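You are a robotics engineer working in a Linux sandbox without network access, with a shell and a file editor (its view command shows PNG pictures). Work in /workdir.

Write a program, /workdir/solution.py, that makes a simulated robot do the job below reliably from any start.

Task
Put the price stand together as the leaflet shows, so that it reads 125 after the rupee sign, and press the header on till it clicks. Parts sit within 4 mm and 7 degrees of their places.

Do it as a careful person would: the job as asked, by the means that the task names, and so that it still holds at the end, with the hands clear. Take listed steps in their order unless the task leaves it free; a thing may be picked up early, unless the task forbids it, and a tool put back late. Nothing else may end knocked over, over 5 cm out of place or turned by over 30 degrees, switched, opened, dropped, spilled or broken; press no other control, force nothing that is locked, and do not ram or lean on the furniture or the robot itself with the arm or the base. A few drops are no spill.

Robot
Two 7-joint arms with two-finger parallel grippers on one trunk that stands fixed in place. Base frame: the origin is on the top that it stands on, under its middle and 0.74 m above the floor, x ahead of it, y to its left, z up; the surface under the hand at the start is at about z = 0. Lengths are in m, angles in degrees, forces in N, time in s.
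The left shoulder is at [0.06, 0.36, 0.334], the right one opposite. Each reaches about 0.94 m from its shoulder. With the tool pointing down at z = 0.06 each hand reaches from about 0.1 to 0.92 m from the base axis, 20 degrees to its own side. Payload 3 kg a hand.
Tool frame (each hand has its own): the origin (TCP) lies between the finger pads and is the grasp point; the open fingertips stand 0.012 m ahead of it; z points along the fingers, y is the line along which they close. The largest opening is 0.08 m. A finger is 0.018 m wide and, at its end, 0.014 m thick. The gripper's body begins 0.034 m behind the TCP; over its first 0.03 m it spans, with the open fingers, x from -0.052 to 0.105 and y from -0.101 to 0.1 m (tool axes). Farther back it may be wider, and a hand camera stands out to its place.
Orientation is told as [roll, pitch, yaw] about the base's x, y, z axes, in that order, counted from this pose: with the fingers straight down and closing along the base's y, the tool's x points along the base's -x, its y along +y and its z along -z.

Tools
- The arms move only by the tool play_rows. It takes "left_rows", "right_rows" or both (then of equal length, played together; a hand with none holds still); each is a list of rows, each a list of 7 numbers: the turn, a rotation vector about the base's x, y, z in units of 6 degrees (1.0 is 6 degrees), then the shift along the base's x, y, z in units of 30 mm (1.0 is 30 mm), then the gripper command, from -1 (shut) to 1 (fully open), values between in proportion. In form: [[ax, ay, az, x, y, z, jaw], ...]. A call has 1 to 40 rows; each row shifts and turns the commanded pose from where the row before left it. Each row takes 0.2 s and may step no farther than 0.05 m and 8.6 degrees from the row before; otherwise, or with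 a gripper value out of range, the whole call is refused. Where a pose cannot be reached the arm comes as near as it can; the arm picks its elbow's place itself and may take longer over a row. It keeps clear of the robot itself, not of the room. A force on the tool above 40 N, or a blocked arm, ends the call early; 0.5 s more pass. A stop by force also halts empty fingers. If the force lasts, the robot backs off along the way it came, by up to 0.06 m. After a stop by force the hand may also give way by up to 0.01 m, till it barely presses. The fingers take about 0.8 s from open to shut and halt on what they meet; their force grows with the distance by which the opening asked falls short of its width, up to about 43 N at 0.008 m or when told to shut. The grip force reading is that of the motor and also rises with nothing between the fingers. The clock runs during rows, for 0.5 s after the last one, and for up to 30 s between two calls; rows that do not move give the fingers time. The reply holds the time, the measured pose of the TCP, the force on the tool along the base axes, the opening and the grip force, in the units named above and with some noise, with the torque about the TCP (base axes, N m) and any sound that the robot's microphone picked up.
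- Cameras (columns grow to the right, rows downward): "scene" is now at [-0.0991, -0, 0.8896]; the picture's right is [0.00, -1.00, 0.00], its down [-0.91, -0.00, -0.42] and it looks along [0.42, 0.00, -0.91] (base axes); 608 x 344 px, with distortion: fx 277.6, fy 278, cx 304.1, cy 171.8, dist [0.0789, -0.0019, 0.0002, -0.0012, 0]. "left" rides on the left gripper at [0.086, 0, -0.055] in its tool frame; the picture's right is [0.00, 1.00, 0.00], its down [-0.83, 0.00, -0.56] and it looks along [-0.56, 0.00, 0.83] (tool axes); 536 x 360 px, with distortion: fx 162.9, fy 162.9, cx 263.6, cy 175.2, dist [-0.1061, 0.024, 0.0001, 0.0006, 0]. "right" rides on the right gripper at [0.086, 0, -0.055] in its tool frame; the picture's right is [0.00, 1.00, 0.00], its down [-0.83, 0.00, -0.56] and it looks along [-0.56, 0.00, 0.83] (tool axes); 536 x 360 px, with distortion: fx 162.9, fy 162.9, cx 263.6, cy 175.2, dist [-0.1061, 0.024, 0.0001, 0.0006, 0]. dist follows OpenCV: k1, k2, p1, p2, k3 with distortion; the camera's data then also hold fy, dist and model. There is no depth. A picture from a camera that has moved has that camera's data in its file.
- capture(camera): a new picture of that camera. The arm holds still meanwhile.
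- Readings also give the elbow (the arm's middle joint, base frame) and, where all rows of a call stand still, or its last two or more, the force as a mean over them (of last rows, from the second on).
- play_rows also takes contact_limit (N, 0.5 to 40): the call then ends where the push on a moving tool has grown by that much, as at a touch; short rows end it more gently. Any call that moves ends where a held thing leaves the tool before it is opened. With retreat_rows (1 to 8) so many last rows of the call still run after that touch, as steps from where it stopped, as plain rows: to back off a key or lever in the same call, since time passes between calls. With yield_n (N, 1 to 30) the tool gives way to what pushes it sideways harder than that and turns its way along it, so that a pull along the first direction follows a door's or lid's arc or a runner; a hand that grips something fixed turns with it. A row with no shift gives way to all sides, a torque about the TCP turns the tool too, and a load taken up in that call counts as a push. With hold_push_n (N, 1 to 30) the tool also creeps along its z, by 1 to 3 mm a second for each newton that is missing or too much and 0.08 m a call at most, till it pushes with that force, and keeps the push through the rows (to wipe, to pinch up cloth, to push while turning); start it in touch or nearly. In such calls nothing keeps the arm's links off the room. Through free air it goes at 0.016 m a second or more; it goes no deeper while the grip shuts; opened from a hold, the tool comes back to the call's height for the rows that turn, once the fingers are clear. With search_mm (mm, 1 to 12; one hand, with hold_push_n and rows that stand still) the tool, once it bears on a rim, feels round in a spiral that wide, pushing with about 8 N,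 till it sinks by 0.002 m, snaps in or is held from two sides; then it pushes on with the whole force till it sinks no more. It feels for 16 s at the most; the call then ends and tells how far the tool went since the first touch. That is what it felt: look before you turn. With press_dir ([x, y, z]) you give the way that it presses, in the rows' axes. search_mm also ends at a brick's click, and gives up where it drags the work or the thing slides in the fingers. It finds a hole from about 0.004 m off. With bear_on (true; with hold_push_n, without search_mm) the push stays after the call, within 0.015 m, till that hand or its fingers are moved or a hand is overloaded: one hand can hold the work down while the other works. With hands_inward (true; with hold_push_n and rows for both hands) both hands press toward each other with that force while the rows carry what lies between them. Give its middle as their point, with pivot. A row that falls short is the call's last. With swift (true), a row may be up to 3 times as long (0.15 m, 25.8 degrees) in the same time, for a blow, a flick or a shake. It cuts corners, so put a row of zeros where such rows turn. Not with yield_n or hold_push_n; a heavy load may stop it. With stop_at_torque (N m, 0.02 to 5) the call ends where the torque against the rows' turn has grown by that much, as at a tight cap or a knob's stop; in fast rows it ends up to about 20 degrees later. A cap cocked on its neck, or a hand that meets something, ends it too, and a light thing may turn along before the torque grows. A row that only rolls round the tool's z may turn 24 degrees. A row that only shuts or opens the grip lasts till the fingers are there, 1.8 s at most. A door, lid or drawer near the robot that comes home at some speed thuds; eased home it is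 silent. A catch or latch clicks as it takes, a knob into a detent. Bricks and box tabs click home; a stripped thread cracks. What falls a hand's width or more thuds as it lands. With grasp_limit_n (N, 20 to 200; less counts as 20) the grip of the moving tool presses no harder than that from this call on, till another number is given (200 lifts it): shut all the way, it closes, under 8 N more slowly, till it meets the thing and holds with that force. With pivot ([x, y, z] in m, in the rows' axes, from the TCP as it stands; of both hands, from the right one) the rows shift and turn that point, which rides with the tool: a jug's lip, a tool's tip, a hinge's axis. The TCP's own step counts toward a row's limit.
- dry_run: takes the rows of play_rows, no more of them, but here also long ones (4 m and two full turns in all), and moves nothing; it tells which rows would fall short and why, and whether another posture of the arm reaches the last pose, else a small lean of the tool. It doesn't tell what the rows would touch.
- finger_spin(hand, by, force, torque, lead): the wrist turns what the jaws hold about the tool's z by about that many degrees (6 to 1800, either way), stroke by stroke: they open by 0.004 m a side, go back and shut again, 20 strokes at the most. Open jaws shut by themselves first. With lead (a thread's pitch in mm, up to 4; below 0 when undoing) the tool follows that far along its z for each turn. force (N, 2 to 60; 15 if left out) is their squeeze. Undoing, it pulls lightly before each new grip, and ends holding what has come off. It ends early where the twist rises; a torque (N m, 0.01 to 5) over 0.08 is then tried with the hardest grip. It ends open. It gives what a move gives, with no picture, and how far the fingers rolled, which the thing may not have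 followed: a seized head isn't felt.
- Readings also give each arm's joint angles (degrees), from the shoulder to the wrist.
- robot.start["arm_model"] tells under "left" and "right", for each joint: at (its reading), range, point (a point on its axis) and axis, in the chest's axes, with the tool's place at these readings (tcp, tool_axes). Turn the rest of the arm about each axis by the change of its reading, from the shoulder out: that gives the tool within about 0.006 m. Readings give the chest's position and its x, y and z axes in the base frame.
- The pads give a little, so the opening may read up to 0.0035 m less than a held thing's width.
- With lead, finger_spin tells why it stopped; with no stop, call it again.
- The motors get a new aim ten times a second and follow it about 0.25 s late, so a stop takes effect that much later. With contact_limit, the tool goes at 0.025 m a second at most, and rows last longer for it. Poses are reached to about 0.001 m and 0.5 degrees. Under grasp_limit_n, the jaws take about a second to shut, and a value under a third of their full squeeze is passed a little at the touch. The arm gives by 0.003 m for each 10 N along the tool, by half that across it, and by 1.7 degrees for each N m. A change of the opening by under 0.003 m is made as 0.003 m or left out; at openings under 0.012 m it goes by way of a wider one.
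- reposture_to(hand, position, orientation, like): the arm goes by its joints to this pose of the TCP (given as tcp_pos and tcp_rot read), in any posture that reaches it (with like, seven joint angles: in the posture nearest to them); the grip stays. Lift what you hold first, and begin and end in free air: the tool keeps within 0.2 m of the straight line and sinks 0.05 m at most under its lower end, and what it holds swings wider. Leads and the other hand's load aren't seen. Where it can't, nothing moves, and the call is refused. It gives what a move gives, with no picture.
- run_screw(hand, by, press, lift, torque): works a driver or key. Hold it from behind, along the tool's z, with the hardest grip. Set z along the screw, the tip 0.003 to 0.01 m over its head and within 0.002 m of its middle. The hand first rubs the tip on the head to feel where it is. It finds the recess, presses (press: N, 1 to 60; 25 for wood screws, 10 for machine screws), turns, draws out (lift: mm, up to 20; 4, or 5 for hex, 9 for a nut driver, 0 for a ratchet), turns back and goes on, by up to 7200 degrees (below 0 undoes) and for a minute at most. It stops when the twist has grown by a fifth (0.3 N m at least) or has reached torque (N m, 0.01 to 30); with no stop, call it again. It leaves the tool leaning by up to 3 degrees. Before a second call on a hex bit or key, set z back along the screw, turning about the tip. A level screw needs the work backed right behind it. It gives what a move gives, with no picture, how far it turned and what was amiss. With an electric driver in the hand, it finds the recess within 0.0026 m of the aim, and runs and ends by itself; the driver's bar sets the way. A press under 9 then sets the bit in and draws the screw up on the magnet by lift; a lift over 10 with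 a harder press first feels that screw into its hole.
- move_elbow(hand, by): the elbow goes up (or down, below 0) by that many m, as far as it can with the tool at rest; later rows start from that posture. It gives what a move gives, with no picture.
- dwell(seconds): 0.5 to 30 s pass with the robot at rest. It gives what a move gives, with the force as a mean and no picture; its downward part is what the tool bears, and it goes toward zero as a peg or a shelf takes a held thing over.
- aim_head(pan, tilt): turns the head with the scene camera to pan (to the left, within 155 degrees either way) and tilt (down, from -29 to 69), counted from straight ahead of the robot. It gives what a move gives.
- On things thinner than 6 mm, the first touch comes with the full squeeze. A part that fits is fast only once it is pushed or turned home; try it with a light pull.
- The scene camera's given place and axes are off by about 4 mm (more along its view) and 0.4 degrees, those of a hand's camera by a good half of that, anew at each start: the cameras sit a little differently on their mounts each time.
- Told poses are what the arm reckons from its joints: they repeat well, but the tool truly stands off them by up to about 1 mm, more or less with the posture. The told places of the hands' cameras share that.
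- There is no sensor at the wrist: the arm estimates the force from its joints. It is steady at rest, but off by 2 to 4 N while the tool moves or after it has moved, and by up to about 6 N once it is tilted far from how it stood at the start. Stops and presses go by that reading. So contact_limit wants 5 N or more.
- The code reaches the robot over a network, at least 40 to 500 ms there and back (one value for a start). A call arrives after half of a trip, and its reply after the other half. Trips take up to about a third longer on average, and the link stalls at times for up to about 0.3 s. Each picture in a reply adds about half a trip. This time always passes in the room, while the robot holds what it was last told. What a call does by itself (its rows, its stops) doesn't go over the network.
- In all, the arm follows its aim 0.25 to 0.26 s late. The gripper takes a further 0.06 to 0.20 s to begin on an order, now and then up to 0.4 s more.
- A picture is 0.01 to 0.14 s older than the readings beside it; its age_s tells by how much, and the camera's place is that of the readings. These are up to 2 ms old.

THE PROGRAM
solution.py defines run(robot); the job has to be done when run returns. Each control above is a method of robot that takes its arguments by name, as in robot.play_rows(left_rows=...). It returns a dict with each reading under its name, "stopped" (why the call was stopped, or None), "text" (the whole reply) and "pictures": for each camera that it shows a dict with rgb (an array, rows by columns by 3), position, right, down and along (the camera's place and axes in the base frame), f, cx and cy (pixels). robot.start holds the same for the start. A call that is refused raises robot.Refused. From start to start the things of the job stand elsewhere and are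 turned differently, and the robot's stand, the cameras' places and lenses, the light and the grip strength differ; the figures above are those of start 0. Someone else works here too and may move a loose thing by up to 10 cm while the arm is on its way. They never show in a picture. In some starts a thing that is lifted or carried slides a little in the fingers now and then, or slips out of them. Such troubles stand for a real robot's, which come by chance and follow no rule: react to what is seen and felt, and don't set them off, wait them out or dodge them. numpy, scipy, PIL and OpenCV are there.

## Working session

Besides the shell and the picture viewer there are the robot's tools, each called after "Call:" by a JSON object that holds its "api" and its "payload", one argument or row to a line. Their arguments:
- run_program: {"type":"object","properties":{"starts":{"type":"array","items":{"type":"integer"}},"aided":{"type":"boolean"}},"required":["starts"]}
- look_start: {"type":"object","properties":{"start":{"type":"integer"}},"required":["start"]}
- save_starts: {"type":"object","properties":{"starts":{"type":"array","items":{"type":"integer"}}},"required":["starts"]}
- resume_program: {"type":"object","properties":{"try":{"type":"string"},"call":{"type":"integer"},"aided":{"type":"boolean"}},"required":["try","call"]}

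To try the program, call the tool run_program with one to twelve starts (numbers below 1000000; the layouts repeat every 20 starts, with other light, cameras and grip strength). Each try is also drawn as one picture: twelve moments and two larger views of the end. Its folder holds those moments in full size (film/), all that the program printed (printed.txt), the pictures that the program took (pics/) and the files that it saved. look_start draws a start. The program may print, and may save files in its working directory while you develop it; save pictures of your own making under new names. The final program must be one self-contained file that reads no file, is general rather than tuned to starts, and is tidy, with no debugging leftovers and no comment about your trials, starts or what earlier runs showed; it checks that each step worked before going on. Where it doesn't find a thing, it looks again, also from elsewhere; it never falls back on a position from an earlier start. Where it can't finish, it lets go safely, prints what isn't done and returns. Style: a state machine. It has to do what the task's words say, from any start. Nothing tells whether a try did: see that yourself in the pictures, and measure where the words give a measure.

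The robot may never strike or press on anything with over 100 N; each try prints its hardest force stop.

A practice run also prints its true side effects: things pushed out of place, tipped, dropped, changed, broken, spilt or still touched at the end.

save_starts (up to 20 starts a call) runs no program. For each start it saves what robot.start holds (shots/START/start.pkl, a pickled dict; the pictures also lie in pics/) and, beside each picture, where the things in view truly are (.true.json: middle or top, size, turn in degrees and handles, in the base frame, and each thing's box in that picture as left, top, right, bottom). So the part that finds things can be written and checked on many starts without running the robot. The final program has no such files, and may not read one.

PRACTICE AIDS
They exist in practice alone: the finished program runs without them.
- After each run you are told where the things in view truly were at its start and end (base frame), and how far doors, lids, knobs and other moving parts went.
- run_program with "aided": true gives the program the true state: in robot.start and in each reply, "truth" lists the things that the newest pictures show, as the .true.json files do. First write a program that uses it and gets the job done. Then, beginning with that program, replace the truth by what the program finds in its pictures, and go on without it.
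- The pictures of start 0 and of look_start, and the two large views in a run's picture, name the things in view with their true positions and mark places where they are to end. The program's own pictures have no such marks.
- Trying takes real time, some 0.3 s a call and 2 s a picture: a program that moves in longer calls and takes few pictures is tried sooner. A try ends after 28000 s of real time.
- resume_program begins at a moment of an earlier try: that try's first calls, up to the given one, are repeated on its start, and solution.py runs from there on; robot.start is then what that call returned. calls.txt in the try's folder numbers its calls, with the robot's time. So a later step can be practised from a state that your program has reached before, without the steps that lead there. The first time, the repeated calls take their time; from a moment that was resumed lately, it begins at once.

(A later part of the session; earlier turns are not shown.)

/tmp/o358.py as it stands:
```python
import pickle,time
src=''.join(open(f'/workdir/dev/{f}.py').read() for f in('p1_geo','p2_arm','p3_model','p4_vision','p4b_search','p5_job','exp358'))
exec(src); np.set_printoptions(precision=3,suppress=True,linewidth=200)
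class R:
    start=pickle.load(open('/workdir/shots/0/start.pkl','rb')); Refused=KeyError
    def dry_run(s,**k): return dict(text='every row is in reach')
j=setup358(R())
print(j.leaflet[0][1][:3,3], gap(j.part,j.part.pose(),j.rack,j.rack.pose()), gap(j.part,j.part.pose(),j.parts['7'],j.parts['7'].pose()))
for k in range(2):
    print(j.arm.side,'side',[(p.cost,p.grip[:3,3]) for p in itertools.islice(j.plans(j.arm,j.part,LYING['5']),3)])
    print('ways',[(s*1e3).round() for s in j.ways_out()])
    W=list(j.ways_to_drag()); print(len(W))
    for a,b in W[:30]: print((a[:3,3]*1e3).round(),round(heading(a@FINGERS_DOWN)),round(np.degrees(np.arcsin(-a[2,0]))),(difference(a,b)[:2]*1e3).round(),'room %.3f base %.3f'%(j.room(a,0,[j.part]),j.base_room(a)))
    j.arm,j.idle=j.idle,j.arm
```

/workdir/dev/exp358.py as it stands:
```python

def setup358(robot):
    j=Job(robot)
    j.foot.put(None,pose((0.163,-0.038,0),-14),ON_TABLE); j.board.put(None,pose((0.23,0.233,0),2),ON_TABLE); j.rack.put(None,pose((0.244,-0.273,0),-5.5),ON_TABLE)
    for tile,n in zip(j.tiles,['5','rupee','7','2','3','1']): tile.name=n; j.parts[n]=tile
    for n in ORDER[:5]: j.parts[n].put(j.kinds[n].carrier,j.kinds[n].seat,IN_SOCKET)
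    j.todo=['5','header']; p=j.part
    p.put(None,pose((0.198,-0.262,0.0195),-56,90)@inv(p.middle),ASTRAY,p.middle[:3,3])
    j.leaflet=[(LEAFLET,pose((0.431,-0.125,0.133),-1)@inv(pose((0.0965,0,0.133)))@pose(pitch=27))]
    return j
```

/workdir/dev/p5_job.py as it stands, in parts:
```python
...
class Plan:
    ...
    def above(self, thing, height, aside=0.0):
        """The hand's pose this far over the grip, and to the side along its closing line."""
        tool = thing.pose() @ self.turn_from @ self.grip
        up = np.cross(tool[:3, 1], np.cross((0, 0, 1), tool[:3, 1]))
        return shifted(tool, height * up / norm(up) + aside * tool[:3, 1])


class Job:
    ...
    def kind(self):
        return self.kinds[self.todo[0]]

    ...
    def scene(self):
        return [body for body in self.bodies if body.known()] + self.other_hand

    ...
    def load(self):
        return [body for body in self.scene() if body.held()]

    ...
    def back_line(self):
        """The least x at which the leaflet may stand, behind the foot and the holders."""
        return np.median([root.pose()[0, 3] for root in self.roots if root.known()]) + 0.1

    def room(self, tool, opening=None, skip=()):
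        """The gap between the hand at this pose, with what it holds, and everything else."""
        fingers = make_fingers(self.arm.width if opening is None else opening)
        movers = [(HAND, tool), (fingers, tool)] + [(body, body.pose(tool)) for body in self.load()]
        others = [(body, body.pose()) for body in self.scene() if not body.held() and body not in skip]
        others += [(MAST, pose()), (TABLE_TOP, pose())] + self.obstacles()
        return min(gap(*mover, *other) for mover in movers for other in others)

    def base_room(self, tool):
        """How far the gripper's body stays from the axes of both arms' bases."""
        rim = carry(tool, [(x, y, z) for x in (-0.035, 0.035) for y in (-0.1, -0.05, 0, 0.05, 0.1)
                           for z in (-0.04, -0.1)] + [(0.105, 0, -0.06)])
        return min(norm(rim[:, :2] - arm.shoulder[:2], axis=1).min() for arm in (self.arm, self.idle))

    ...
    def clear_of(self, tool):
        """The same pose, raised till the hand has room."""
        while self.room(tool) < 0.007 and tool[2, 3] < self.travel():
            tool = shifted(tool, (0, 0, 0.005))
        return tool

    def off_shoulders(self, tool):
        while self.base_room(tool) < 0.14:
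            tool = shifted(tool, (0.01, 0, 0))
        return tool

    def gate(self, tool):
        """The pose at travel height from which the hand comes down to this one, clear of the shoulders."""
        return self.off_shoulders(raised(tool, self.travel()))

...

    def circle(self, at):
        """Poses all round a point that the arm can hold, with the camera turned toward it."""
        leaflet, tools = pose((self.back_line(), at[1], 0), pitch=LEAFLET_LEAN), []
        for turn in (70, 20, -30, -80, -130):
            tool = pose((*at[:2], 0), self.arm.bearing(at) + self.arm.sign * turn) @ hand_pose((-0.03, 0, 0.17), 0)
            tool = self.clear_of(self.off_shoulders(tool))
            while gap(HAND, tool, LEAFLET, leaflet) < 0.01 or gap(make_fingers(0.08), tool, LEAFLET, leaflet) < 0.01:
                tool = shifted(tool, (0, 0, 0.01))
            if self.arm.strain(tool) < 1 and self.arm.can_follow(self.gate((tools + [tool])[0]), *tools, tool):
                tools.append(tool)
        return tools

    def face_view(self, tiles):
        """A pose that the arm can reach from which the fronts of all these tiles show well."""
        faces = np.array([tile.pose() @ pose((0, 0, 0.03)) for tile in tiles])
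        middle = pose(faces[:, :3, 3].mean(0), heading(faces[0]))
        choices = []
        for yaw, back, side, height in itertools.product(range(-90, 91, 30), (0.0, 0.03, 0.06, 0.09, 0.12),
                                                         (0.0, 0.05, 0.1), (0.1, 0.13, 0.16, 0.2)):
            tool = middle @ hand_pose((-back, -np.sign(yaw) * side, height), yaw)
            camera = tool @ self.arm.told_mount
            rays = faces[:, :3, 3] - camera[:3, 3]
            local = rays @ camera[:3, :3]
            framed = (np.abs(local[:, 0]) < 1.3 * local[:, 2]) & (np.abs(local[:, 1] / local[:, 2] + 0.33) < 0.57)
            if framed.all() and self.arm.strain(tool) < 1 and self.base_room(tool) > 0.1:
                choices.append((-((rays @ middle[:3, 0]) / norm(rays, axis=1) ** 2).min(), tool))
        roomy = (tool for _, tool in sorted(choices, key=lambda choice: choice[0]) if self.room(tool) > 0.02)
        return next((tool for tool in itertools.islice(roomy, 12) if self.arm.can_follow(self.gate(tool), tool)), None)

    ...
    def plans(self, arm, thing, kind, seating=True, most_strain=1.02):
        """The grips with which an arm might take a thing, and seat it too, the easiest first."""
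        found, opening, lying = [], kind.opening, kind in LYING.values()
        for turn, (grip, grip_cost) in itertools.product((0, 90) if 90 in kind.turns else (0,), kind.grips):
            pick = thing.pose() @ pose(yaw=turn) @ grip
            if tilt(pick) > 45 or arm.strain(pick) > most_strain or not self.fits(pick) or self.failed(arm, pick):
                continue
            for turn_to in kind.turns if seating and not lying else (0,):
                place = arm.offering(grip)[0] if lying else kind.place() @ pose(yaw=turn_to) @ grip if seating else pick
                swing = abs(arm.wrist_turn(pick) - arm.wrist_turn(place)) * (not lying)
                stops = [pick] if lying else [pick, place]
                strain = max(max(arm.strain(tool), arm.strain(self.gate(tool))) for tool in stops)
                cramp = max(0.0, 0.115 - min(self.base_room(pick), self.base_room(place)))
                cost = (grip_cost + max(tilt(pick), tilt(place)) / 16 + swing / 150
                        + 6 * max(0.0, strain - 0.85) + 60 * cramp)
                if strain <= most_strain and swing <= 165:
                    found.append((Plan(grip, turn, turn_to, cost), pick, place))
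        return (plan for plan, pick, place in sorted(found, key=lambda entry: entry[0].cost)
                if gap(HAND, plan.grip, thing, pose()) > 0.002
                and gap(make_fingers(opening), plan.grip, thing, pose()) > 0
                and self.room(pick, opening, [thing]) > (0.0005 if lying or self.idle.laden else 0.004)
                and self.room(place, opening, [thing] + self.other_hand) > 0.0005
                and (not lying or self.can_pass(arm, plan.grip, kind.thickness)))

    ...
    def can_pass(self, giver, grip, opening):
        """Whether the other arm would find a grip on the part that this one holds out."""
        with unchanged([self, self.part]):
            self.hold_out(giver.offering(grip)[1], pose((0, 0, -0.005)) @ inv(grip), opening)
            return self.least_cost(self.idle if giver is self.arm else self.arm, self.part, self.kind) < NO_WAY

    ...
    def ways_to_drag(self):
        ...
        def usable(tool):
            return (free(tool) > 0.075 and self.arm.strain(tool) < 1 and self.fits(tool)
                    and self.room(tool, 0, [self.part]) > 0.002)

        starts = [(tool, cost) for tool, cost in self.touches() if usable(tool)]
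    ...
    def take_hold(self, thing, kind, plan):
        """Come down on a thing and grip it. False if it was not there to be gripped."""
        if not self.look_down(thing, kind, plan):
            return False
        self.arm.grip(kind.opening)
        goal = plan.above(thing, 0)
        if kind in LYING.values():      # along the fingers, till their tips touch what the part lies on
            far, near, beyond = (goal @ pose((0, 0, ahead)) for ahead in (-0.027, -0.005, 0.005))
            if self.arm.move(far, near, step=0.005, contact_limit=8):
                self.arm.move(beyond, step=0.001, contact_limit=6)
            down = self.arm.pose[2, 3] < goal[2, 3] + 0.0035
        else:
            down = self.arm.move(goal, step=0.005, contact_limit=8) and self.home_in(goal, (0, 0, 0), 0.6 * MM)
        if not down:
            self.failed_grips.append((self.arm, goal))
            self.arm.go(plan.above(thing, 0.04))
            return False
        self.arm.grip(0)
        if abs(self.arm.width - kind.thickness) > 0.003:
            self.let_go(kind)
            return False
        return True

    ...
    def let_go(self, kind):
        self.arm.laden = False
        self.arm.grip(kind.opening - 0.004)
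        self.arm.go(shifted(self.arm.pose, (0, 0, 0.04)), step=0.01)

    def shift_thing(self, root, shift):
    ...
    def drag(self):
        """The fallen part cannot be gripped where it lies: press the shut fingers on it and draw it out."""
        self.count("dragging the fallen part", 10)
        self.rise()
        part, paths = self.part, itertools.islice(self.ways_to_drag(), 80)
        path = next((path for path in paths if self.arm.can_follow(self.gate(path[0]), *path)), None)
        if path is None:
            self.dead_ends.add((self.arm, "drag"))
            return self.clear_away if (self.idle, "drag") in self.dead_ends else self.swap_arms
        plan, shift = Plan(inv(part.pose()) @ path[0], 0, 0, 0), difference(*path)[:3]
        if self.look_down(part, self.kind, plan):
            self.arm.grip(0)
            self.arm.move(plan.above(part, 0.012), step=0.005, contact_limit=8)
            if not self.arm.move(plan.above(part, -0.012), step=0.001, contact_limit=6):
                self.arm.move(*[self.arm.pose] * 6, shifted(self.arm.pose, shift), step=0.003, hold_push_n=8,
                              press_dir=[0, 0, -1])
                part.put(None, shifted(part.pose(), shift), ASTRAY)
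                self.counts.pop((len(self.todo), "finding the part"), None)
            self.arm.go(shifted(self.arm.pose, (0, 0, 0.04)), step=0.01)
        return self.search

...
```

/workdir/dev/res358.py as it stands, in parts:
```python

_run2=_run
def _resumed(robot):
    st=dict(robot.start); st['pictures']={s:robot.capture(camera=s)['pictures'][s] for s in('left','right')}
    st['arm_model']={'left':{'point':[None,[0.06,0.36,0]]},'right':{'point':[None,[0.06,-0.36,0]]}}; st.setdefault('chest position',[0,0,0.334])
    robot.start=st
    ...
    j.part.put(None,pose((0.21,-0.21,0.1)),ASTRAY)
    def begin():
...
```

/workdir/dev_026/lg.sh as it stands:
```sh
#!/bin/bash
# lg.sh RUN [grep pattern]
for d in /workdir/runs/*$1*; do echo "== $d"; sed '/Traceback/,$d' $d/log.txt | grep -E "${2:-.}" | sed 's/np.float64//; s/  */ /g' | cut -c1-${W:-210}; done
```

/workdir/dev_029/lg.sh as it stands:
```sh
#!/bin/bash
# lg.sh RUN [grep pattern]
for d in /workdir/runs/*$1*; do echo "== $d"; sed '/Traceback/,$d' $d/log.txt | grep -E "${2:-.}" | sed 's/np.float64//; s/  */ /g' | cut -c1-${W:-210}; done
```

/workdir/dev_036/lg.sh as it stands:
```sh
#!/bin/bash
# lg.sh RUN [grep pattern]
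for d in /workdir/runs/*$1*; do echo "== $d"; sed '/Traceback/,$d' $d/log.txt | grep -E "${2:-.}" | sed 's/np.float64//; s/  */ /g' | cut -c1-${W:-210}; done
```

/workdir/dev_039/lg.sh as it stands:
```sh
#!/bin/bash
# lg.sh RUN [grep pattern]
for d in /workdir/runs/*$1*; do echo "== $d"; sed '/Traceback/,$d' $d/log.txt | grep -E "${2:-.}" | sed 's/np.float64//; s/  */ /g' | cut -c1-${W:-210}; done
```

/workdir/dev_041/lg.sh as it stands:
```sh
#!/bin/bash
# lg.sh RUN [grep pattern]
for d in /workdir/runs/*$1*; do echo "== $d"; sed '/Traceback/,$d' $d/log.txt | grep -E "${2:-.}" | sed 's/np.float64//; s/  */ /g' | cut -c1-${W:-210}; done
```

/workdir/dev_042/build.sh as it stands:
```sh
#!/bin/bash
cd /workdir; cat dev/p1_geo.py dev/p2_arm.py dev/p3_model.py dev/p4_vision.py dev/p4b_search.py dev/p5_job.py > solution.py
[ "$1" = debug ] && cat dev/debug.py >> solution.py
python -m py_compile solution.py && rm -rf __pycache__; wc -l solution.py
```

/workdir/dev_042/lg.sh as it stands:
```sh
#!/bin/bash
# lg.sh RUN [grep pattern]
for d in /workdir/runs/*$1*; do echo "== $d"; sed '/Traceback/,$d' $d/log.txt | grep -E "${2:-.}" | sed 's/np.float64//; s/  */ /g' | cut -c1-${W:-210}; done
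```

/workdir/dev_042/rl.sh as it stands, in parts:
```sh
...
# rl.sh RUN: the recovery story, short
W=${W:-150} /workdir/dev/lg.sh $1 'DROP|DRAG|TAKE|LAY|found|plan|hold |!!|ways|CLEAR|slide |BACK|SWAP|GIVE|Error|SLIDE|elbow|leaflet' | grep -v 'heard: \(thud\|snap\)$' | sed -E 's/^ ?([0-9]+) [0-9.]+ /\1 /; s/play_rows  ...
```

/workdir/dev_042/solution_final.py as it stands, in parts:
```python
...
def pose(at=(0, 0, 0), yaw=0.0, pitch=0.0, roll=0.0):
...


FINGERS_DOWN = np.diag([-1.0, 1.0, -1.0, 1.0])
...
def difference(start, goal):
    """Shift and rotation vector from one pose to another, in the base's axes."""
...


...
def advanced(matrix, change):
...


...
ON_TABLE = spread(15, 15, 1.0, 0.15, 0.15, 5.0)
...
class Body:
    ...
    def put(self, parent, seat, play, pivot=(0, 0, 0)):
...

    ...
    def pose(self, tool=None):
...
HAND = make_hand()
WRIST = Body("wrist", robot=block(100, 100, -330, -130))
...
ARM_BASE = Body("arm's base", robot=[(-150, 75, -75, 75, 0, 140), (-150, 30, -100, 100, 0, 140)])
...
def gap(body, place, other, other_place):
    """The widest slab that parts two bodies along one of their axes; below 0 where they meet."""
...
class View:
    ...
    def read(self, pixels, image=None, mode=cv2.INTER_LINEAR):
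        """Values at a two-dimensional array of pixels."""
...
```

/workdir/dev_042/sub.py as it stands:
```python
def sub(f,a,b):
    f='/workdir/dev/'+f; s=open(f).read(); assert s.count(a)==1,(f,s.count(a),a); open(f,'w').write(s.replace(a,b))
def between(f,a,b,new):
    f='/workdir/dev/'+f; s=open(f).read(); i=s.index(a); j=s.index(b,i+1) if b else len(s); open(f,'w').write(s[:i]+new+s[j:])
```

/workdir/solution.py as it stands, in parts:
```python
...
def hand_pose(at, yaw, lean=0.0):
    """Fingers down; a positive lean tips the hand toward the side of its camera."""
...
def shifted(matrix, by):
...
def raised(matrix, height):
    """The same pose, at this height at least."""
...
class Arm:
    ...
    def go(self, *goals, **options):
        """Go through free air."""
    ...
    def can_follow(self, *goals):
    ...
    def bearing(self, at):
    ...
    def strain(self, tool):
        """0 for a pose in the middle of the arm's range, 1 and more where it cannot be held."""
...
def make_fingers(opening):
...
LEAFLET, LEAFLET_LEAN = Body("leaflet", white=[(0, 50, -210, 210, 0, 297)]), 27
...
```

View /workdir/runs/044_start358/film.png

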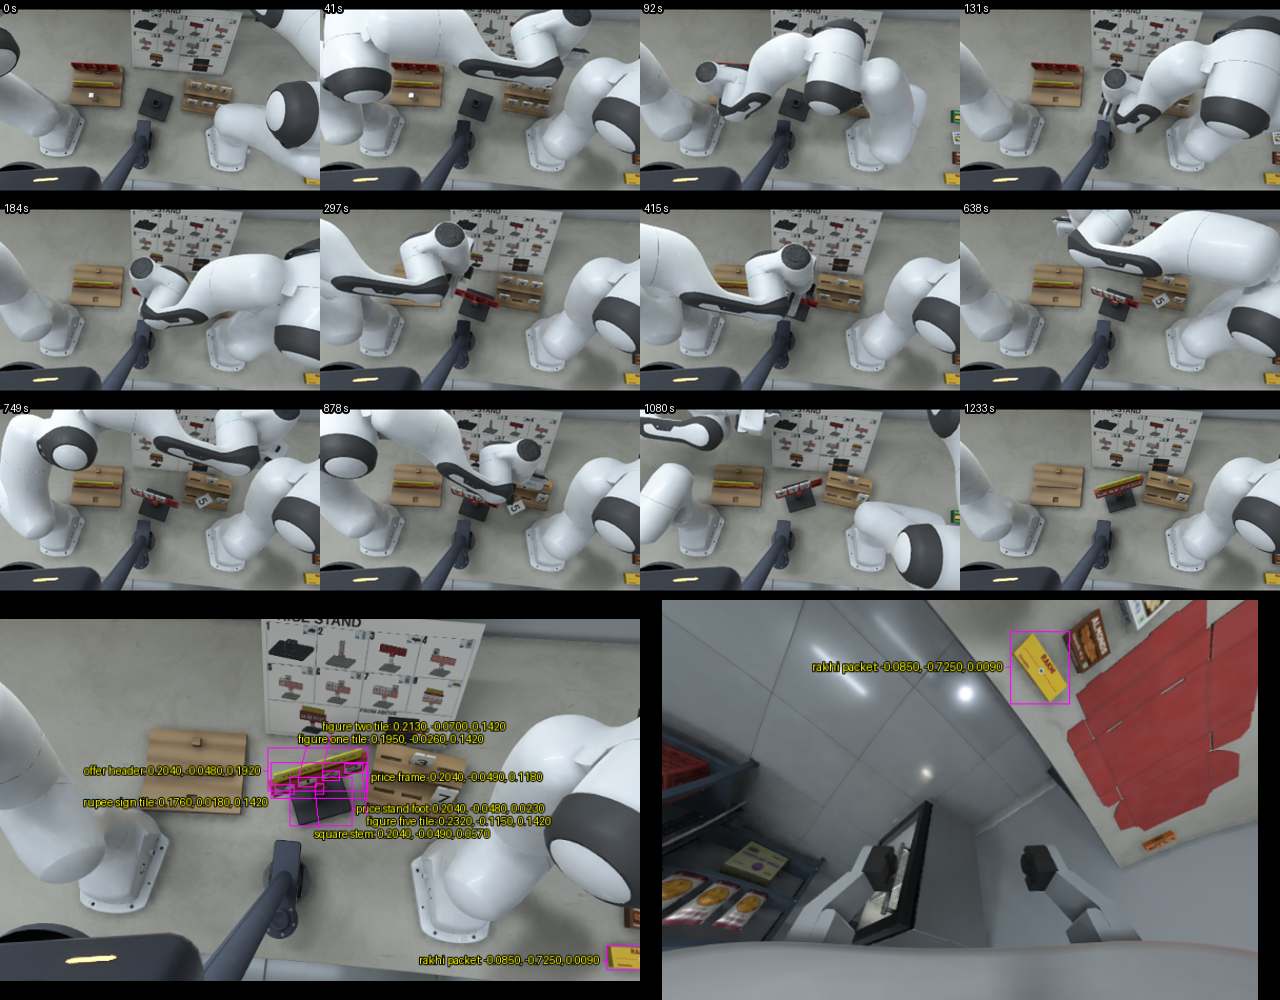

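```bash
cd /workdir && python - <<'EOF'
import pickle,numpy as np
np.set_printoptions(precision=3,suppress=True,linewidth=200)
d=pickle.load(open('runs/044_start358/rec.pkl','rb')); c=d['calls']; last={}
for i,(nm,k,r) in enumerate(c):
    if nm=='capture' and r.get('truth'):
        t=r['truth']
        for x in (t['things'] if isinstance(t,dict) else t):
            if x['name'] in('price stand foot','tile holder','price stand leaflet','figure seven tile','figure three tile'):
                p=np.r_[x['centre'],x['yaw']/1000]; o=last.get(x['name'])
                if o is None or np.linalg.norm(p-o)>0.002: print(i+1,x['name'],p); last[x['name']]=p
for i in list(range(140,149))+list(range(213,219))+list(range(244,250))+list(range(276,282)):
    nm,k,r=c[i]
    if nm=='play_rows': print(i+1,len(k['left_rows']),{a:b for a,b in k.items() if 'rows' not in a},r['left_tcp_pos'],r['left_tcp_rot'],r['left_contact_force'],str(r['stopped'])[:40])
EOF
```

```text
1 price stand foot [ 0.163 -0.038  0.023  0.076]
1 figure three tile [ 0.278 -0.254  0.065 -0.096]
1 figure seven tile [ 0.201 -0.308  0.043 -0.096]
1 tile holder [ 0.243 -0.249  0.02  -0.096]
1 price stand leaflet [ 0.431 -0.125  0.133 -0.091]
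100 figure three tile [ 0.277 -0.269  0.065 -0.096]
100 tile holder [ 0.243 -0.264  0.02  -0.098]
100 figure seven tile [ 0.199 -0.321  0.043 -0.098]
156 figure three tile [ 0.28  -0.27   0.065 -0.097]
156 figure seven tile [ 0.209 -0.323  0.043 -0.098]
156 tile holder [ 0.246 -0.265  0.02  -0.098]
234 price stand foot [ 0.18  -0.033  0.023  0.088]
236 price stand foot [ 0.204 -0.048  0.023  0.111]
142 2 {} [0.171, -0.2352, 0.0749] [0.1, -0.1, -105.1] [0.4, -1.6, 1.0] None
144 1 {} [0.1711, -0.2351, 0.0748] [0.0, -0.1, -105.1] [0.5, -1.6, 1.0] None
145 6 {'contact_limit': 8} [0.1714, -0.2351, 0.0455] [0.1, 0.4, -105.0] [-1.2, -1.3, 0.5] None
146 24 {'contact_limit': 6} [0.1722, -0.2353, 0.0343] [0.1, 0.4, -105.0] [-0.5, -2.1, 2.4] stopped in row 14 (left hand): the force
147 16 {'hold_push_n': 8, 'press_dir': [0, 0, -1]} [0.1626, -0.2168, 0.0327] [0.4, 0.3, -105.1] [-1.2, -0.3, 1.3] stopped in row 16 (left hand): the force
148 4 {} [0.1623, -0.2164, 0.0736] [0.3, 0.3, -105.1] [-1.2, -0.3, 0.7] None
149 7 {} [0.2038, -0.2174, 0.2994] [0.4, 0.3, -105.1] [-0.1, -0.7, -0.7] None
214 1 {} [0.1755, -0.2102, 0.0683] [0.2, 0.0, -120.1] [0.1, -0.4, 1.8] None
215 5 {'contact_limit': 8} [0.173, -0.2133, 0.044] [1.3, 0.9, -119.1] [0.1, -0.1, 1.5] None
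216 24 {'contact_limit': 6} [0.1729, -0.2129, 0.0341] [1.4, 1.4, -119.2] [0.0, -0.2, 1.6] stopped in row 12 (left hand): the force
217 15 {'hold_push_n': 8, 'press_dir': [0, 0, -1]} [0.1518, -0.197, 0.0269] [1.5, 1.4, -119.2] [1.6, -1.2, 3.0] None
218 4 {} [0.1512, -0.1964, 0.0661] [1.4, 1.4, -119.2] [-1.2, -0.3, 0.3] None
219 8 {} [0.1514, -0.1962, 0.3003] [1.6, 1.2, -119.2] [0.6, -1.1, 2.1] None
245 1 {} [0.1748, -0.2112, 0.0685] [0.4, 0.1, -120.1] [-1.7, 0.1, 1.3] None
246 5 {'contact_limit': 8} [0.1738, -0.2143, 0.0475] [-0.9, 1.9, -120.2] [-3.9, -0.4, 5.0] None
247 27 {'contact_limit': 6} [0.1736, -0.2144, 0.042] [-0.5, 3.1, -120.1] [-2.1, 0.3, 4.3] stopped in row 9 (left hand): the force 
248 15 {'hold_push_n': 8, 'press_dir': [0, 0, -1]} [0.149, -0.2246, 0.0297] [-0.4, 2.6, -120.2] [1.8, 1.5, 6.9] None
249 4 {} [0.1487, -0.224, 0.0672] [-0.4, 2.6, -120.2] [-0.1, 0.1, 0.9] None
250 8 {} [0.1885, -0.2237, 0.3] [-0.9, 2.5, -120.2] [0.1, -1.1, -0.2] None
277 1 {} [0.1516, -0.2253, 0.0619] [-0.1, -0.1, -120.0] [-0.8, -0.4, 0.2] None
278 5 {'contact_limit': 8} [0.1528, -0.2255, 0.0394] [-0.1, -0.1, -119.5] [0.7, -1.1, 1.2] None
279 25 {'contact_limit': 6} [0.1525, -0.225, 0.0308] [-0.1, -0.1, -119.5] [-1.1, -0.2, 1.0] stopped in row 11 (left hand): the force
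280 36 {'hold_push_n': 8, 'press_dir': [0, 0, -1]} [0.0819, -0.1726, 0.0173] [0.2, -0.1, -119.9] [1.7, -1.9, 7.6] None
281 5 {} [0.0803, -0.1711, 0.0535] [0.1, 0.0, -119.9] [-1.3, 0.6, 1.3] None
282 8 {} [0.0804, -0.1717, 0.3009] [0.1, -0.1, -120.1] [-1.5, -1.7, -0.1] None
```

```bash
cd /workdir && cat > /tmp/o44.py <<'EOF'
exec(open('/tmp/o358.py').read().split('for k in range(2)')[0])
c=pickle.load(open('/workdir/runs/044_start358/rec.pkl','rb'))['calls']
def P(r): ro,p,y=r['left_tcp_rot']; return pose(r['left_tcp_pos'],y,p,ro)@FINGERS_DOWN
prev=None
for i in range(218,238):
    nm,k,r=c[i]
    if nm!='play_rows': continue
    T=P(r)
    if prev is not None:
        d=difference(prev,T); print(i+1,r['left_tcp_pos'],r['left_tcp_rot'],r['left_contact_force'],np.array([j.room(advanced(prev,s*d),0.08,[j.part]) for s in (0,.25,.5,.75,1)]))
    prev=T
j.rack.put(None,pose((0.243,-0.264,0),-8),ON_TABLE)
T=P(c[146][2])
for i in (145,146):
  T=P(c[i][2]); print(j.base_room(T),[(b.name,round(gap(HAND,T,b,b.pose()),3),round(gap(WRIST,T,b,b.pose()),3)) for b in j.scene() if gap(HAND,T,b,b.pose())<0.03], gap(HAND,T,ARM_BASE,pose((0.06,-0.36,0))))
print(c[146][2]['text'][:900])
EOF
python /tmp/o44.py
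```

```text
[ 0.335 -0.123  0.   ] 0.00029999999999999125 0.008626937609163814
225 [0.2281, -0.1844, 0.3006] [-0.1, 0.0, -10.8] [-0.8, -1.2, 0.4] [0.093 0.111 0.112 0.112 0.112]
227 [0.2284, -0.1833, 0.1694] [0.0, 0.2, -11.1] [0.4, -0.1, 0.6] [0.112 0.083 0.079 0.059 0.047]
229 [0.2129, -0.1629, 0.1707] [-0.1, -0.2, -61.0] [-0.1, -1.5, 0.5] [0.047 0.028 0.027 0.027 0.027]
231 [0.1583, -0.1611, 0.1701] [0.3, 0.1, -111.1] [-1.4, -0.6, -1.1] [0.027 0.027 0.019 0.012 0.007]
233 [0.1848, -0.1802, 0.1701] [-0.2, -0.1, -160.7] [-4.0, -1.6, 2.0] [0.007 0.001 0.001 0.001 0.01 ]
235 [0.2551, -0.2042, 0.1701] [0.2, 0.1, 149.0] [0.1, -1.2, 0.8] [0.01  0.027 0.043 0.055 0.058]
237 [0.2543, -0.2048, 0.2999] [-0.1, 0.1, 149.1] [0.6, -0.5, -0.6] [0.058 0.079 0.097 0.113 0.128]
0.11631804127518407 [('tile holder', np.float64(0.029), np.float64(0.125)), ('frame', np.float64(0.021), np.float64(0.04)), ('7', np.float64(0.014), np.float64(0.086)), ('3', np.float64(0.005), np.float64(0.064))] 0.004895258316776646
0.12996763199101705 [('tile holder', np.float64(0.028), np.float64(0.124)), ('frame', np.float64(0.006), np.float64(0.024)), ('7', np.float64(0.028), np.float64(0.085)), ('2', np.float64(0.022), np.float64(0.077)), ('3', np.float64(0.019), np.float64(0.07))] 0.02047233779751577
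t: 781.2
left_tcp_pos: [0.1626, -0.2168, 0.0327]
left_tcp_rot: [0.4, 0.3, -105.1]
left_contact_force: [-1.2, -0.3, 1.3]
left_moment: [-0.05, 0.02, 0.08]
left_width: 0.0
left_grasp_force: 0.1
left_joint angles: [56.7, 38.3, 22.0, 116.3, -28.1, 30.6, -6.1]
left_elbow: [0.175, 0.1289, 0.535]
right_tcp_pos: [-0.2592, -0.6902, 0.3296]
right_tcp_rot: [0.0, 0.0, -133.7]
right_contact_force: [1.1, -0.7, 1.2]
right_moment: [0.15, 0.01, 0.07]
right_width: 0.0796
right_grasp_force: 0.0
right_joint angles: [-129.9, -14.9, -3.9, 135.4, -1.2, 59.5, 0.6]
right_elbow: [0.0569, -0.355, 0.6611]
left joints allow a turn about the tool's z of: [60.0, -20.0]
chest position: [0.0001, -0.0, 0.334]
chest axes: [[1.0, 0.0, 0.0], [0.0, 1.0, 0.0], [0.0, 0.0, 1.0]]
stops so far: 1, the hardest at 40 N
stopped in row 16 (left hand): the force on the tool passed its limit at 40 N (the readings are from after the stop
```

```bash
cd /workdir && cat > /tmp/e4.py <<'EOF'
exec(open('/workdir/dev/sub.py').read())
f='p5_job.py'
between(f,'    def circle(self, at):','    def face_view(','''    def circle(self, at):
        """Poses all round a point, with the camera turned toward it, high enough for the way between them too."""
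        leaflet, tools = pose((self.back_line(), at[1], 0), pitch=LEAFLET_LEAN), []

        def clear(tool):
            while min(gap(shape, tool, LEAFLET, leaflet) for shape in (HAND, make_fingers(0.08))) < 0.01:
                tool = shifted(tool, (0, 0, 0.01))
            return self.clear_of(tool)

        for turn in (70, 20, -30, -80, -130):
            tool = pose((*at[:2], 0), self.arm.bearing(at) + self.arm.sign * turn) @ hand_pose((-0.03, 0, 0.17), 0)
            tool = clear(self.off_shoulders(tool))
            if self.arm.strain(tool) < 1 and self.arm.can_follow(self.gate((tools + [tool])[0]), *tools, tool):
                tools.append(tool)
        for k, (start, end) in enumerate(zip(tools[:-1], tools[1:])):
            between = [advanced(start, share * difference(start, end)) for share in np.linspace(0.1, 0.9, 9)]
            lift = max(clear(tool)[2, 3] - tool[2, 3] for tool in between)
            tools[k:k + 2] = raised(tools[k], start[2, 3] + lift), raised(end, end[2, 3] + lift)
        return tools

''')
sub(f,'''step=0.003, hold_push_n=8,
                              press_dir=[0, 0, -1])''','''step=0.003, hold_push_n=8,
                              press_dir=[0, 0, -1], contact_limit=20)''')
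EOF
python /tmp/e4.py; sed -i 's/raised(end, end\[2, 3\] + lift)/shifted(end, (0, 0, lift))/' dev/p5_job.py; dev/build.sh debug; cat dev/exp358.py dev/res358.py >> solution.py
```

```text
2001 solution.py
```

Call:
{"api": "resume_program", "payload": {
  "try": "043_start358",
  "call": 327,
  "aided": true
}}

```text
start 358: the program ran to its end; ended at 1100 s after 318 calls; force stops 1, the hardest at 45 N; side effects: none; picture: runs/045_start358/film.png
truly, at the start (base frame, m): price stand foot middle [0.163, -0.038, 0.023], turned 76.0 degrees; square stem middle [0.162, 0.231, 0.049], turned -88.0 degrees; price frame middle [0.295, 0.236, 0.057], turned -88.0 degrees; rupee sign tile middle [0.177, -0.258, 0.043], turned -95.0 degrees; figure one tile middle [0.241, -0.328, 0.065], turned -95.0 degrees; figure two tile middle [0.252, -0.201, 0.065], turned -95.0 degrees; figure five tile middle [0.183, -0.195, 0.043], turned -95.0 degrees; offer header middle [0.22, 0.233, 0.053], turned -88.0 degrees; price stand leaflet middle [0.431, -0.125, 0.133], turned -91.0 degrees; figure three tile middle [0.247, -0.265, 0.065], turned -95.0 degrees; tile holder middle [0.212, -0.262, 0.02], turned -95.0 degrees; figure seven tile middle [0.171, -0.322, 0.043], turned -95.0 degrees
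truly, at the end (base frame, m): price stand foot middle [0.163, -0.038, 0.023], turned 76.0 degrees; square stem middle [0.163, -0.038, 0.057], turned -104.0 degrees; price frame middle [0.163, -0.038, 0.118], turned -104.0 degrees; rupee sign tile middle [0.181, 0.032, 0.142], turned -104.0 degrees; figure one tile middle [0.169, -0.014, 0.142], turned -104.0 degrees; figure two tile middle [0.157, -0.06, 0.142], turned -104.0 degrees; figure five tile middle [0.151, -0.222, 0.012], turned -149.0 degrees; offer header middle [0.22, 0.233, 0.053], turned -88.0 degrees; parts holder middle [0.23, 0.233, 0.017], turned -88.0 degrees; price stand leaflet middle [0.431, -0.125, 0.133], turned -91.0 degrees
The arm was stopped: stopped in row 3 (left hand): the force on the tool passed its limit at 45 N (the readings are from after the stop); the commanded pose is now the measured one
Not done: 5, header (the fallen part is out of reach)
```

```bash
cd /workdir && W=190 dev/lg.sh 045 'DRAG|TAKE|LAY|found|plan|hold |!!|ways|CLEAR|slide |BACK|SWAP|GIVE|Error|SLIDE|PICK|INSERT|CHECK' | sed -E 's/^ ?([0-9]+) [0-9.]+ /\1 /; s/play_rows //; s/[]['"'"']//g' | head -70; cat > dev/story.py <<'EOF'
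import pickle,numpy as np,sys,glob
np.set_printoptions(precision=3,suppress=True,linewidth=200)
d=pickle.load(open(glob.glob(f'/workdir/runs/{sys.argv[1]}*/rec.pkl')[0],'rb')); c=d['calls']; last={}
for i,(nm,k,r) in enumerate(c):
    if nm=='capture' and r.get('truth'):
        t=r['truth']
        for x in (t['things'] if isinstance(t,dict) else t):
            if x['name'] in('price stand foot','tile holder','parts holder','price stand leaflet','figure seven tile','figure three tile'):
                p=np.r_[x['centre'],x['yaw']/1000]; o=last.get(x['name'])
                if o is not None and np.linalg.norm(p-o)>0.0025: print(i+1,x['name'],p-o)
                if o is None or np.linalg.norm(p-o)>0.0025: last[x['name']]=p
    if nm=='play_rows' and isinstance(r,dict) and ('hold_push_n' in k or 'limit at' in str(r['stopped'])):
      s='left' if 'left_rows' in k else 'right'
      for n in (i-1,i):
        nm2,k2,r2=c[n]
        if nm2=='play_rows': print('  ',n+1,len(k2[s+'_rows']),{a:b for a,b in k2.items() if 'rows' not in a and 'dir' not in a},r2[s+'_tcp_pos'],r2[s+'_tcp_rot'],r2[s+'_contact_force'],str(r2['stopped'])[:18],str(r2['stopped'])[50:90])
EOF
python dev/story.py 045
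```

```text
== /workdir/runs/045_start358
28 found q0.97  197. -236.5 19.  tilt 89 up1 truth (0.198, -0.237, 0.02, 90)
28 DRAG 5 l 
31 ways -89, 10, -72, 53, -40, 29, -19, 45
44 SWAP_ARMS 5 l 
59 DRAG 5 r 
59 ways -89, 10, -72, 53, -40, 29, -19, 45
59 CLEAR_AWAY 5 r 
60 plan r 3 c4.0  0. -8. 66. y90 l-32 0>0
74 slide tile holder  -0. -16. 0. True  32. -27. 0.
75 SWAP_ARMS 5 r 
108 found q0.91  197. -249.9 19.2 tilt 90 up1 truth (0.198, -0.251, 0.02, 90)
110 plan l 5 None
110 DRAG 5 l 
132 ways -70, 55, -89, 12, -39, 30, -18, 46
167 found q0.96  203.7 -202.7 19.1 tilt 89 up1 truth (0.204, -0.204, 0.02, 90)
167 DRAG 5 l 
176 ways -1, -13, -89, 12, -83, -33, -49, 6
207 found q0.96  201.4 -217. 19.2 tilt 89 up1 truth (0.202, -0.218, 0.02, 90)
208 plan l 5 c4.6 -14. 0. 32. y0 l66 0>0
208 TAKE_UP 5 l 
217 !! {} STOP stopped in row 3 (left hand): the force on the tool passed its limit at 45 N (the readings are from after the stop); the commanded pose is now the measured one
217 BACK_OFF 5 l 
227 DRAG 5 l 
234 ways -89, 12, -70, 55, -49, 6, -39, 30
267 found q0.96  166.2 -213.1 15.4 tilt 76 up1 truth (0.168, -0.214, 0.015, 78)
267 DRAG 5 l 
267 ways -89, 12, -70, 55, -49, 6, -39, 30
298 found q0.95  148.9 -221.1 12.1 tilt 80 up1 truth (0.151, -0.222, 0.012, 81)
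298 DRAG 5 l 
298 ways -89, 12, -70, 55, -39, 30, -49, 6
303 SWAP_ARMS 5 l 
318 DRAG 5 r 
318 ways -89, 12, -70, 55, -39, 30, -49, 6
318 CLEAR_AWAY 5 r 
318 plan r 7 None
318 plan r 3 None
318 slide tile holder  8. 14. 0. False  32. -27. 0.
318 plan r 3 None
318 plan r 7 None
318 slide tile holder -14. -8. 0. False  32. -27. 0.
318 plan r 3 None
318 plan r 7 None
318 slide tile holder  0. 16. 0. False  32. -27. 0.
318 plan r 3 None
318 plan r 7 None
318 slide tile holder -16. 0. 0. False  32. -27. 0.
318 GIVE_UP 5 r 
84 figure three tile [ 0.    -0.015  0.     0.   ]
84 tile holder [ 0.    -0.015  0.    -0.002]
84 figure seven tile [-0.002 -0.014  0.    -0.002]
   146 23 {'contact_limit': 6} [0.1735, -0.2346, 0.0349] [-3.9, -0.1, -106.5] [0.2, -1.7, 2.8] stopped in row 17  ol changed by as much as was asked; the 
   147 23 {'hold_push_n': 8, 'contact_limit': 20} [0.1803, -0.1871, 0.0351] [-3.6, -0.3, -106.6] [-1.3, -1.3, 6.7] None 
   186 24 {'contact_limit': 6} [0.215, -0.1974, 0.0343] [0.0, 0.0, -90.1] [-0.6, -0.5, 0.9] stopped in row 15  ol changed by as much as was asked; the 
   187 11 {'hold_push_n': 8, 'contact_limit': 20} [0.213, -0.2117, 0.0343] [0.0, -0.1, -90.1] [-0.6, -0.1, 8.3] None 
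   216 30 {'contact_limit': 8} [0.1978, -0.2133, 0.1471] [0.4, -23.0, -56.6] [-0.5, 0.4, 2.9] stopped in row 9 ( l changed by as much as was asked; the c
   217 3 {} [0.1949, -0.2184, 0.1391] [0.1, -20.0, -56.4] [-1.5, -1.8, 6.5] stopped in row 3 ( l passed its limit at 45 N (the readings
   246 25 {'contact_limit': 6} [0.2091, -0.2108, 0.0357] [4.7, -2.1, -87.9] [-0.4, 0.2, 1.2] stopped in row 12  ol changed by as much as was asked; the 
   247 15 {'hold_push_n': 8, 'contact_limit': 20} [0.1831, -0.2075, 0.0347] [4.8, -2.2, -87.9] [2.9, -1.2, 6.3] None 
   277 24 {'contact_limit': 6} [0.1767, -0.208, 0.0344] [-1.1, 1.1, -120.4] [-1.9, -0.3, 2.1] stopped in row 15  ol changed by as much as was asked; the 
   278 15 {'hold_push_n': 8, 'contact_limit': 20} [0.1588, -0.2145, 0.0318] [-1.1, 1.1, -120.4] [-1.0, 1.2, 2.0] stopped in row 14  ol changed by as much as was asked; the 
```

```bash
cd /workdir && cat > /tmp/o45.py <<'EOF'
exec(open('/tmp/o358.py').read().split('for k in range(2)')[0])
c=pickle.load(open('/workdir/runs/045_start358/rec.pkl','rb'))['calls']
def P(r): ro,p,y=r['left_tcp_rot']; return pose(r['left_tcp_pos'],y,p,ro)@FINGERS_DOWN
j.rack.put(None,pose((0.243,-0.264,0),-8),ON_TABLE)
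for i in list(range(208,218))+[142,143,144,145,146,243,244,245,246]:
  if c[i][0]!='play_rows': continue
  r=c[i][2]; T=P(r); F=make_fingers(r['left_width'])
  print(i+1,r['left_tcp_pos'],r['left_tcp_rot'],r['left_elbow'],'base %.3f'%j.base_room(T),[(b.name,*[round(float(gap(s,T,b,b.pose())),3) for s in(HAND,F,WRIST)]) for b in j.scene() if b is not j.part and b is not j.rack and min(gap(s,T,b,b.pose()) for s in(HAND,F,WRIST))<0.012])
print(c[215][2]['text'][-500:])
EOF
python /tmp/o45.py
```

```text
[ 0.335 -0.123  0.   ] 0.00029999999999999125 0.008626937609163814
209 [0.2598, -0.2159, 0.3001] [0.0, -24.7, -56.5] [0.1199, 0.2711, 0.6431] base 0.146 []
211 [0.2248, -0.1978, 0.1828] [0.1, -24.1, -56.7] [0.1651, 0.2351, 0.6167] base 0.130 []
213 [0.2, -0.2142, 0.1824] [0.2, -23.9, -56.6] [0.1629, 0.2241, 0.6129] base 0.101 []
215 [0.2, -0.2141, 0.1825] [0.1, -24.0, -56.7] [0.1629, 0.2241, 0.6129] base 0.101 []
216 [0.1978, -0.2133, 0.1471] [0.4, -23.0, -56.6] [0.176, 0.205, 0.5971] base 0.100 [('frame', -0.02, 0.07, 0.09), ('2', 0.005, 0.098, 0.07)]
217 [0.1949, -0.2184, 0.1391] [0.1, -20.0, -56.4] [0.1839, 0.1991, 0.59] base 0.094 [('frame', -0.021, 0.072, 0.087), ('2', 0.01, 0.102, 0.067)]
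218 [0.1954, -0.2183, 0.1697] [0.1, -21.2, -56.8] [0.1708, 0.2148, 0.605] base 0.095 [('frame', 0.006, 0.082, 0.116)]
144 [0.1719, -0.2354, 0.0737] [0.0, 0.2, -105.0] [0.1699, 0.139, 0.5481] base 0.117 [('3', 0.008, 0.078, 0.104)]
145 [0.1746, -0.2341, 0.0475] [-3.5, -0.4, -106.5] [0.186, 0.1311, 0.53] base 0.121 [('7', 0.011, 0.046, 0.097), ('3', -0.001, 0.073, 0.074)]
146 [0.1735, -0.2346, 0.0349] [-3.9, -0.1, -106.5] [0.1879, 0.126, 0.522] base 0.119 [('7', 0.011, 0.045, 0.084), ('3', -0.002, 0.073, 0.061)]
147 [0.1803, -0.1871, 0.0351] [-3.6, -0.3, -106.6] [0.1902, 0.1481, 0.546] base 0.166 [('frame', 0.005, 0.028, 0.011), ('3', 0.006, 0.079, 0.062)]
244 [0.2135, -0.2101, 0.0747] [0.0, 0.0, -90.0] [0.1898, 0.1579, 0.556] base 0.127 [('3', 0.009, 0.04, 0.105)]
245 [0.2082, -0.21, 0.0449] [4.8, -2.1, -88.3] [0.1779, 0.141, 0.545] base 0.122 [('3', 0.005, 0.046, 0.082)]
246 [0.2091, -0.2108, 0.0357] [4.7, -2.1, -87.9] [0.18, 0.1358, 0.5388] base 0.121 [('3', 0.005, 0.045, 0.073)]
247 [0.1831, -0.2075, 0.0347] [4.8, -2.2, -87.9] [0.1689, 0.1341, 0.5431] base 0.117 [('frame', -0.013, 0.056, 0.018), ('3', 0.01, 0.071, 0.075)]
moment: [0.23, -0.04, 0.11]
right_width: 0.0796
right_grasp_force: 0.1
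right_joint angles: [-129.4, -15.0, -4.4, 135.4, -1.0, 59.6, 0.8]
right_elbow: [0.0559, -0.3539, 0.661]
left joints allow a turn about the tool's z of: [280.0, -50.0]
chest position: [0.0001, -0.0, 0.334]
chest axes: [[1.0, 0.0, 0.0], [0.0, 1.0, 0.0], [0.0, 0.0, 1.0]]
stopped in row 9 (left hand): the force on the tool changed by as much as was asked; the commanded pose now lies on the row's line, as far along as the tool got
```

```bash
cd /workdir && cat > /tmp/e5.py <<'EOF'
exec(open('/workdir/dev/sub.py').read())
f='p5_job.py'
sub(f,'''    def base_room(self, tool):''','''    def open_above(self, tool, opening):
        """Whether the hand can come straight down to the fallen part: under the frame it has room, but no way in."""
        return all(self.room(shifted(tool, (0, 0, height)), opening, [self.part]) > 0.002
                   for height in (0.025, 0.05, 0.08, 0.11))

    def base_room(self, tool):''')
sub(f,'''                and (not lying or self.can_pass(arm, plan.grip, kind.thickness)))''',
'''                and (not lying or self.open_above(pick, opening) and self.can_pass(arm, plan.grip, kind.thickness)))''')
sub(f,'''                    and self.room(tool, 0, [self.part]) > 0.002)
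''','''                    and self.room(tool, 0, [self.part]) > 0.002 and self.open_above(tool, 0))
''')
sub(f,'''            self.arm.go(plan.above(thing, 0.04))
            return False''','''            self.arm.go(shifted(self.arm.pose, (0, 0, 0.04)), step=0.01)
            return False''')
EOF
python /tmp/e5.py; dev/build.sh debug; cat dev/exp358.py dev/res358.py >> solution.py
```

```text
2006 solution.py
```

Call:
{"api": "resume_program", "payload": {
  "try": "043_start358",
  "call": 327,
  "aided": true
}}

```text
start 358: the program ran to its end; ended at 1369 s after 496 calls; force stops 0; side effects: none; picture: runs/046_start358/film.png
truly, at the start (base frame, m): price stand foot middle [0.163, -0.038, 0.023], turned 76.0 degrees; square stem middle [0.162, 0.231, 0.049], turned -88.0 degrees; price frame middle [0.295, 0.236, 0.057], turned -88.0 degrees; rupee sign tile middle [0.177, -0.258, 0.043], turned -95.0 degrees; figure one tile middle [0.241, -0.328, 0.065], turned -95.0 degrees; figure two tile middle [0.252, -0.201, 0.065], turned -95.0 degrees; figure five tile middle [0.183, -0.195, 0.043], turned -95.0 degrees; offer header middle [0.22, 0.233, 0.053], turned -88.0 degrees; price stand leaflet middle [0.431, -0.125, 0.133], turned -91.0 degrees; figure three tile middle [0.247, -0.265, 0.065], turned -95.0 degrees; tile holder middle [0.212, -0.262, 0.02], turned -95.0 degrees; figure seven tile middle [0.171, -0.322, 0.043], turned -95.0 degrees
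truly, at the end (base frame, m): price stand foot middle [0.163, -0.038, 0.023], turned 76.0 degrees; square stem middle [0.163, -0.038, 0.057], turned -104.0 degrees; price frame middle [0.163, -0.038, 0.118], turned -104.0 degrees; rupee sign tile middle [0.181, 0.032, 0.142], turned -104.0 degrees; figure one tile middle [0.169, -0.015, 0.142], turned -104.0 degrees; figure two tile middle [0.157, -0.061, 0.142], turned -104.0 degrees; figure five tile middle [0.145, -0.108, 0.142], turned -104.0 degrees; offer header middle [0.22, 0.233, 0.053], turned -88.0 degrees; parts holder middle [0.23, 0.233, 0.017], turned -88.0 degrees; price stand leaflet middle [0.431, -0.125, 0.133], turned -91.0 degrees
Not done: 5, header (the fallen part is out of reach)
```

```bash
cd /workdir && W=200 dev/lg.sh 046 'DRAG|TAKE|LAY|found|hold |!!|CLEAR|slide |BACK|SWAP|GIVE|Error|SLIDE|PICK|INSERT|CHECK|LOST|seen check|pushed|PRESS|noted' | sed -E 's/^ ?([0-9]+) [0-9.]+ /\1 /; s/play_rows //; s/[]['"'"']//g' | head -60; python dev/story.py 046
```

```text
== /workdir/runs/046_start358
28 found q0.97  196.9 -236.5 19.  tilt 89 up1 truth (0.198, -0.237, 0.02, 90)
28 DRAG 5 l 
42 SWAP_ARMS 5 l 
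57 DRAG 5 r 
57 CLEAR_AWAY 5 r 
72 slide tile holder  -0. -16. 0. True  31. -27. 0.
73 SWAP_ARMS 5 r 
106 found q0.91  196.5 -250.1 19.2 tilt 90 up1 truth (0.197, -0.251, 0.02, 90)
107 DRAG 5 l 
141 found q0.96  202.5 -202.6 19.2 tilt 90 up1 truth (0.203, -0.203, 0.02, 90)
141 DRAG 5 l 
174 found q0.95  167.7 -199.1 15.  tilt 76 up1 truth (0.169, -0.2, 0.015, 78)
174 DRAG 5 l 
206 !! move_elbow {hand: left, by: 0.3} left hand out of reach, approached as far as the arm can: row 1
206 found q0.95  151.5 -218.7 12.7 tilt 79 up1 truth (0.153, -0.219, 0.013, 80)
206 DRAG 5 l 
237 found q0.97  139.2 -196.7 2.2 tilt 89 up1 truth (0.14, -0.198, 0.003, 90)
237 DRAG 5 l 
286 found q0.95  127.1 -202.9 2.6 tilt 90 up1 truth (0.128, -0.204, 0.003, 90)
287 TAKE_UP 5 l 
297 hold True  0.3 -0.2 -1.2 -0.1 0.2 -0.1 w42.8
304 TAKE_OVER 5 r 
314 hold True  0.2 -0.2 -0.4 -0. 0.1 0.4 w4.9
322 noted  2.4 -0.1 0.1 0.1 2.2 -0.  T-2. -0.1 1. /-0.5/t0 s0.68
332 INSERT 5 r h=56.1 F=-0.6 -0.9 1.1 w=4.9 D 0.9 0.2 1.2 mount -1.71 1.13 7.23 -0.15 0.05 0.17
342 pushed 6 h=0.20 over mouth -49.80 F  0. -0.6 1.2
342 PRESS 5 r h=0.2 F= 0. -0.6 1.2 w=4.9 
344 CHECK 5 r h=40.4 F=-0.4 1.2 -2.3 w=21.1 
348 seen check 5 0.40 z 28.0
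349 !! move_elbow {hand: right, by: 0.3} right hand out of reach, approached as far as the arm can: row 1
350 SWAP_ARMS 5 r 
383 found q0.43  315.9 -113.9 30.3 tilt 102 up0 truth (0.145, -0.108, 0.142, 0)
401 found q0.71  -10.6 -257.6 33.1 tilt 103 up1 truth (0.145, -0.108, 0.142, 0)
401 DRAG 5 l 
481 SWAP_ARMS 5 l 
496 DRAG 5 r 
496 CLEAR_AWAY 5 r 
496 slide tile holder  8. 14. 0. False  31. -27. 0.
496 slide tile holder  0. 29. 0. False  31. -27. 0.
496 slide tile holder  0. 16. 0. False  31. -27. 0.
496 slide tile holder -8. 14. 0. False  31. -27. 0.
496 GIVE_UP 5 r 
82 figure three tile [-0.002 -0.015  0.     0.   ]
82 tile holder [-0.001 -0.015  0.    -0.002]
82 figure seven tile [-0.003 -0.014  0.    -0.002]
   120 25 {'contact_limit': 6} [0.1727, -0.2361, 0.0348] [-1.6, -1.5, -104.7] [0.0, -0.3, 0.9] stopped in row 13  ol changed by as much as was asked; the 
   121 23 {'hold_push_n': 8, 'contact_limit': 20} [0.1786, -0.1885, 0.0348] [-1.4, -1.7, -104.8] [-0.6, -2.1, 7.9] None 
   153 25 {'contact_limit': 6} [0.2087, -0.1958, 0.0363] [0.0, 15.0, 0.4] [-2.6, -1.4, 1.2] stopped in row 15  ol changed by as much as was asked; the 
   154 16 {'hold_push_n': 8, 'contact_limit': 20} [0.184, -0.1929, 0.036] [-0.1, 14.7, 0.4] [1.3, -1.2, 8.8] None 
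   184 25 {'contact_limit': 6} [0.1771, -0.1919, 0.0343] [0.5, 0.3, -104.2] [0.1, 0.2, 0.0] stopped in row 19  ol changed by as much as was asked; the 
   185 15 {'hold_push_n': 8, 'contact_limit': 20} [0.1612, -0.2126, 0.0327] [0.5, 0.9, -104.1] [0.5, 2.6, 6.0] None 
   216 25 {'contact_limit': 6} [0.1626, -0.212, 0.0334] [-0.6, 1.0, -120.3] [0.4, -1.2, 0.8] stopped in row 13  ol changed by as much as was asked; the 
   217 16 {'hold_push_n': 8, 'contact_limit': 20} [0.1531, -0.1895, 0.0297] [-0.9, 0.8, -120.2] [0.2, -3.4, 5.7] None 
   265 25 {'contact_limit': 6} [0.1356, -0.1989, 0.0184] [1.6, 4.7, -134.9] [0.4, -1.7, 2.2] stopped in row 13  ol changed by as much as was asked; the 
   266 11 {'hold_push_n': 8, 'contact_limit': 20} [0.1241, -0.2054, 0.0183] [1.7, 4.6, -134.8] [1.9, 0.5, 8.4] None 
```

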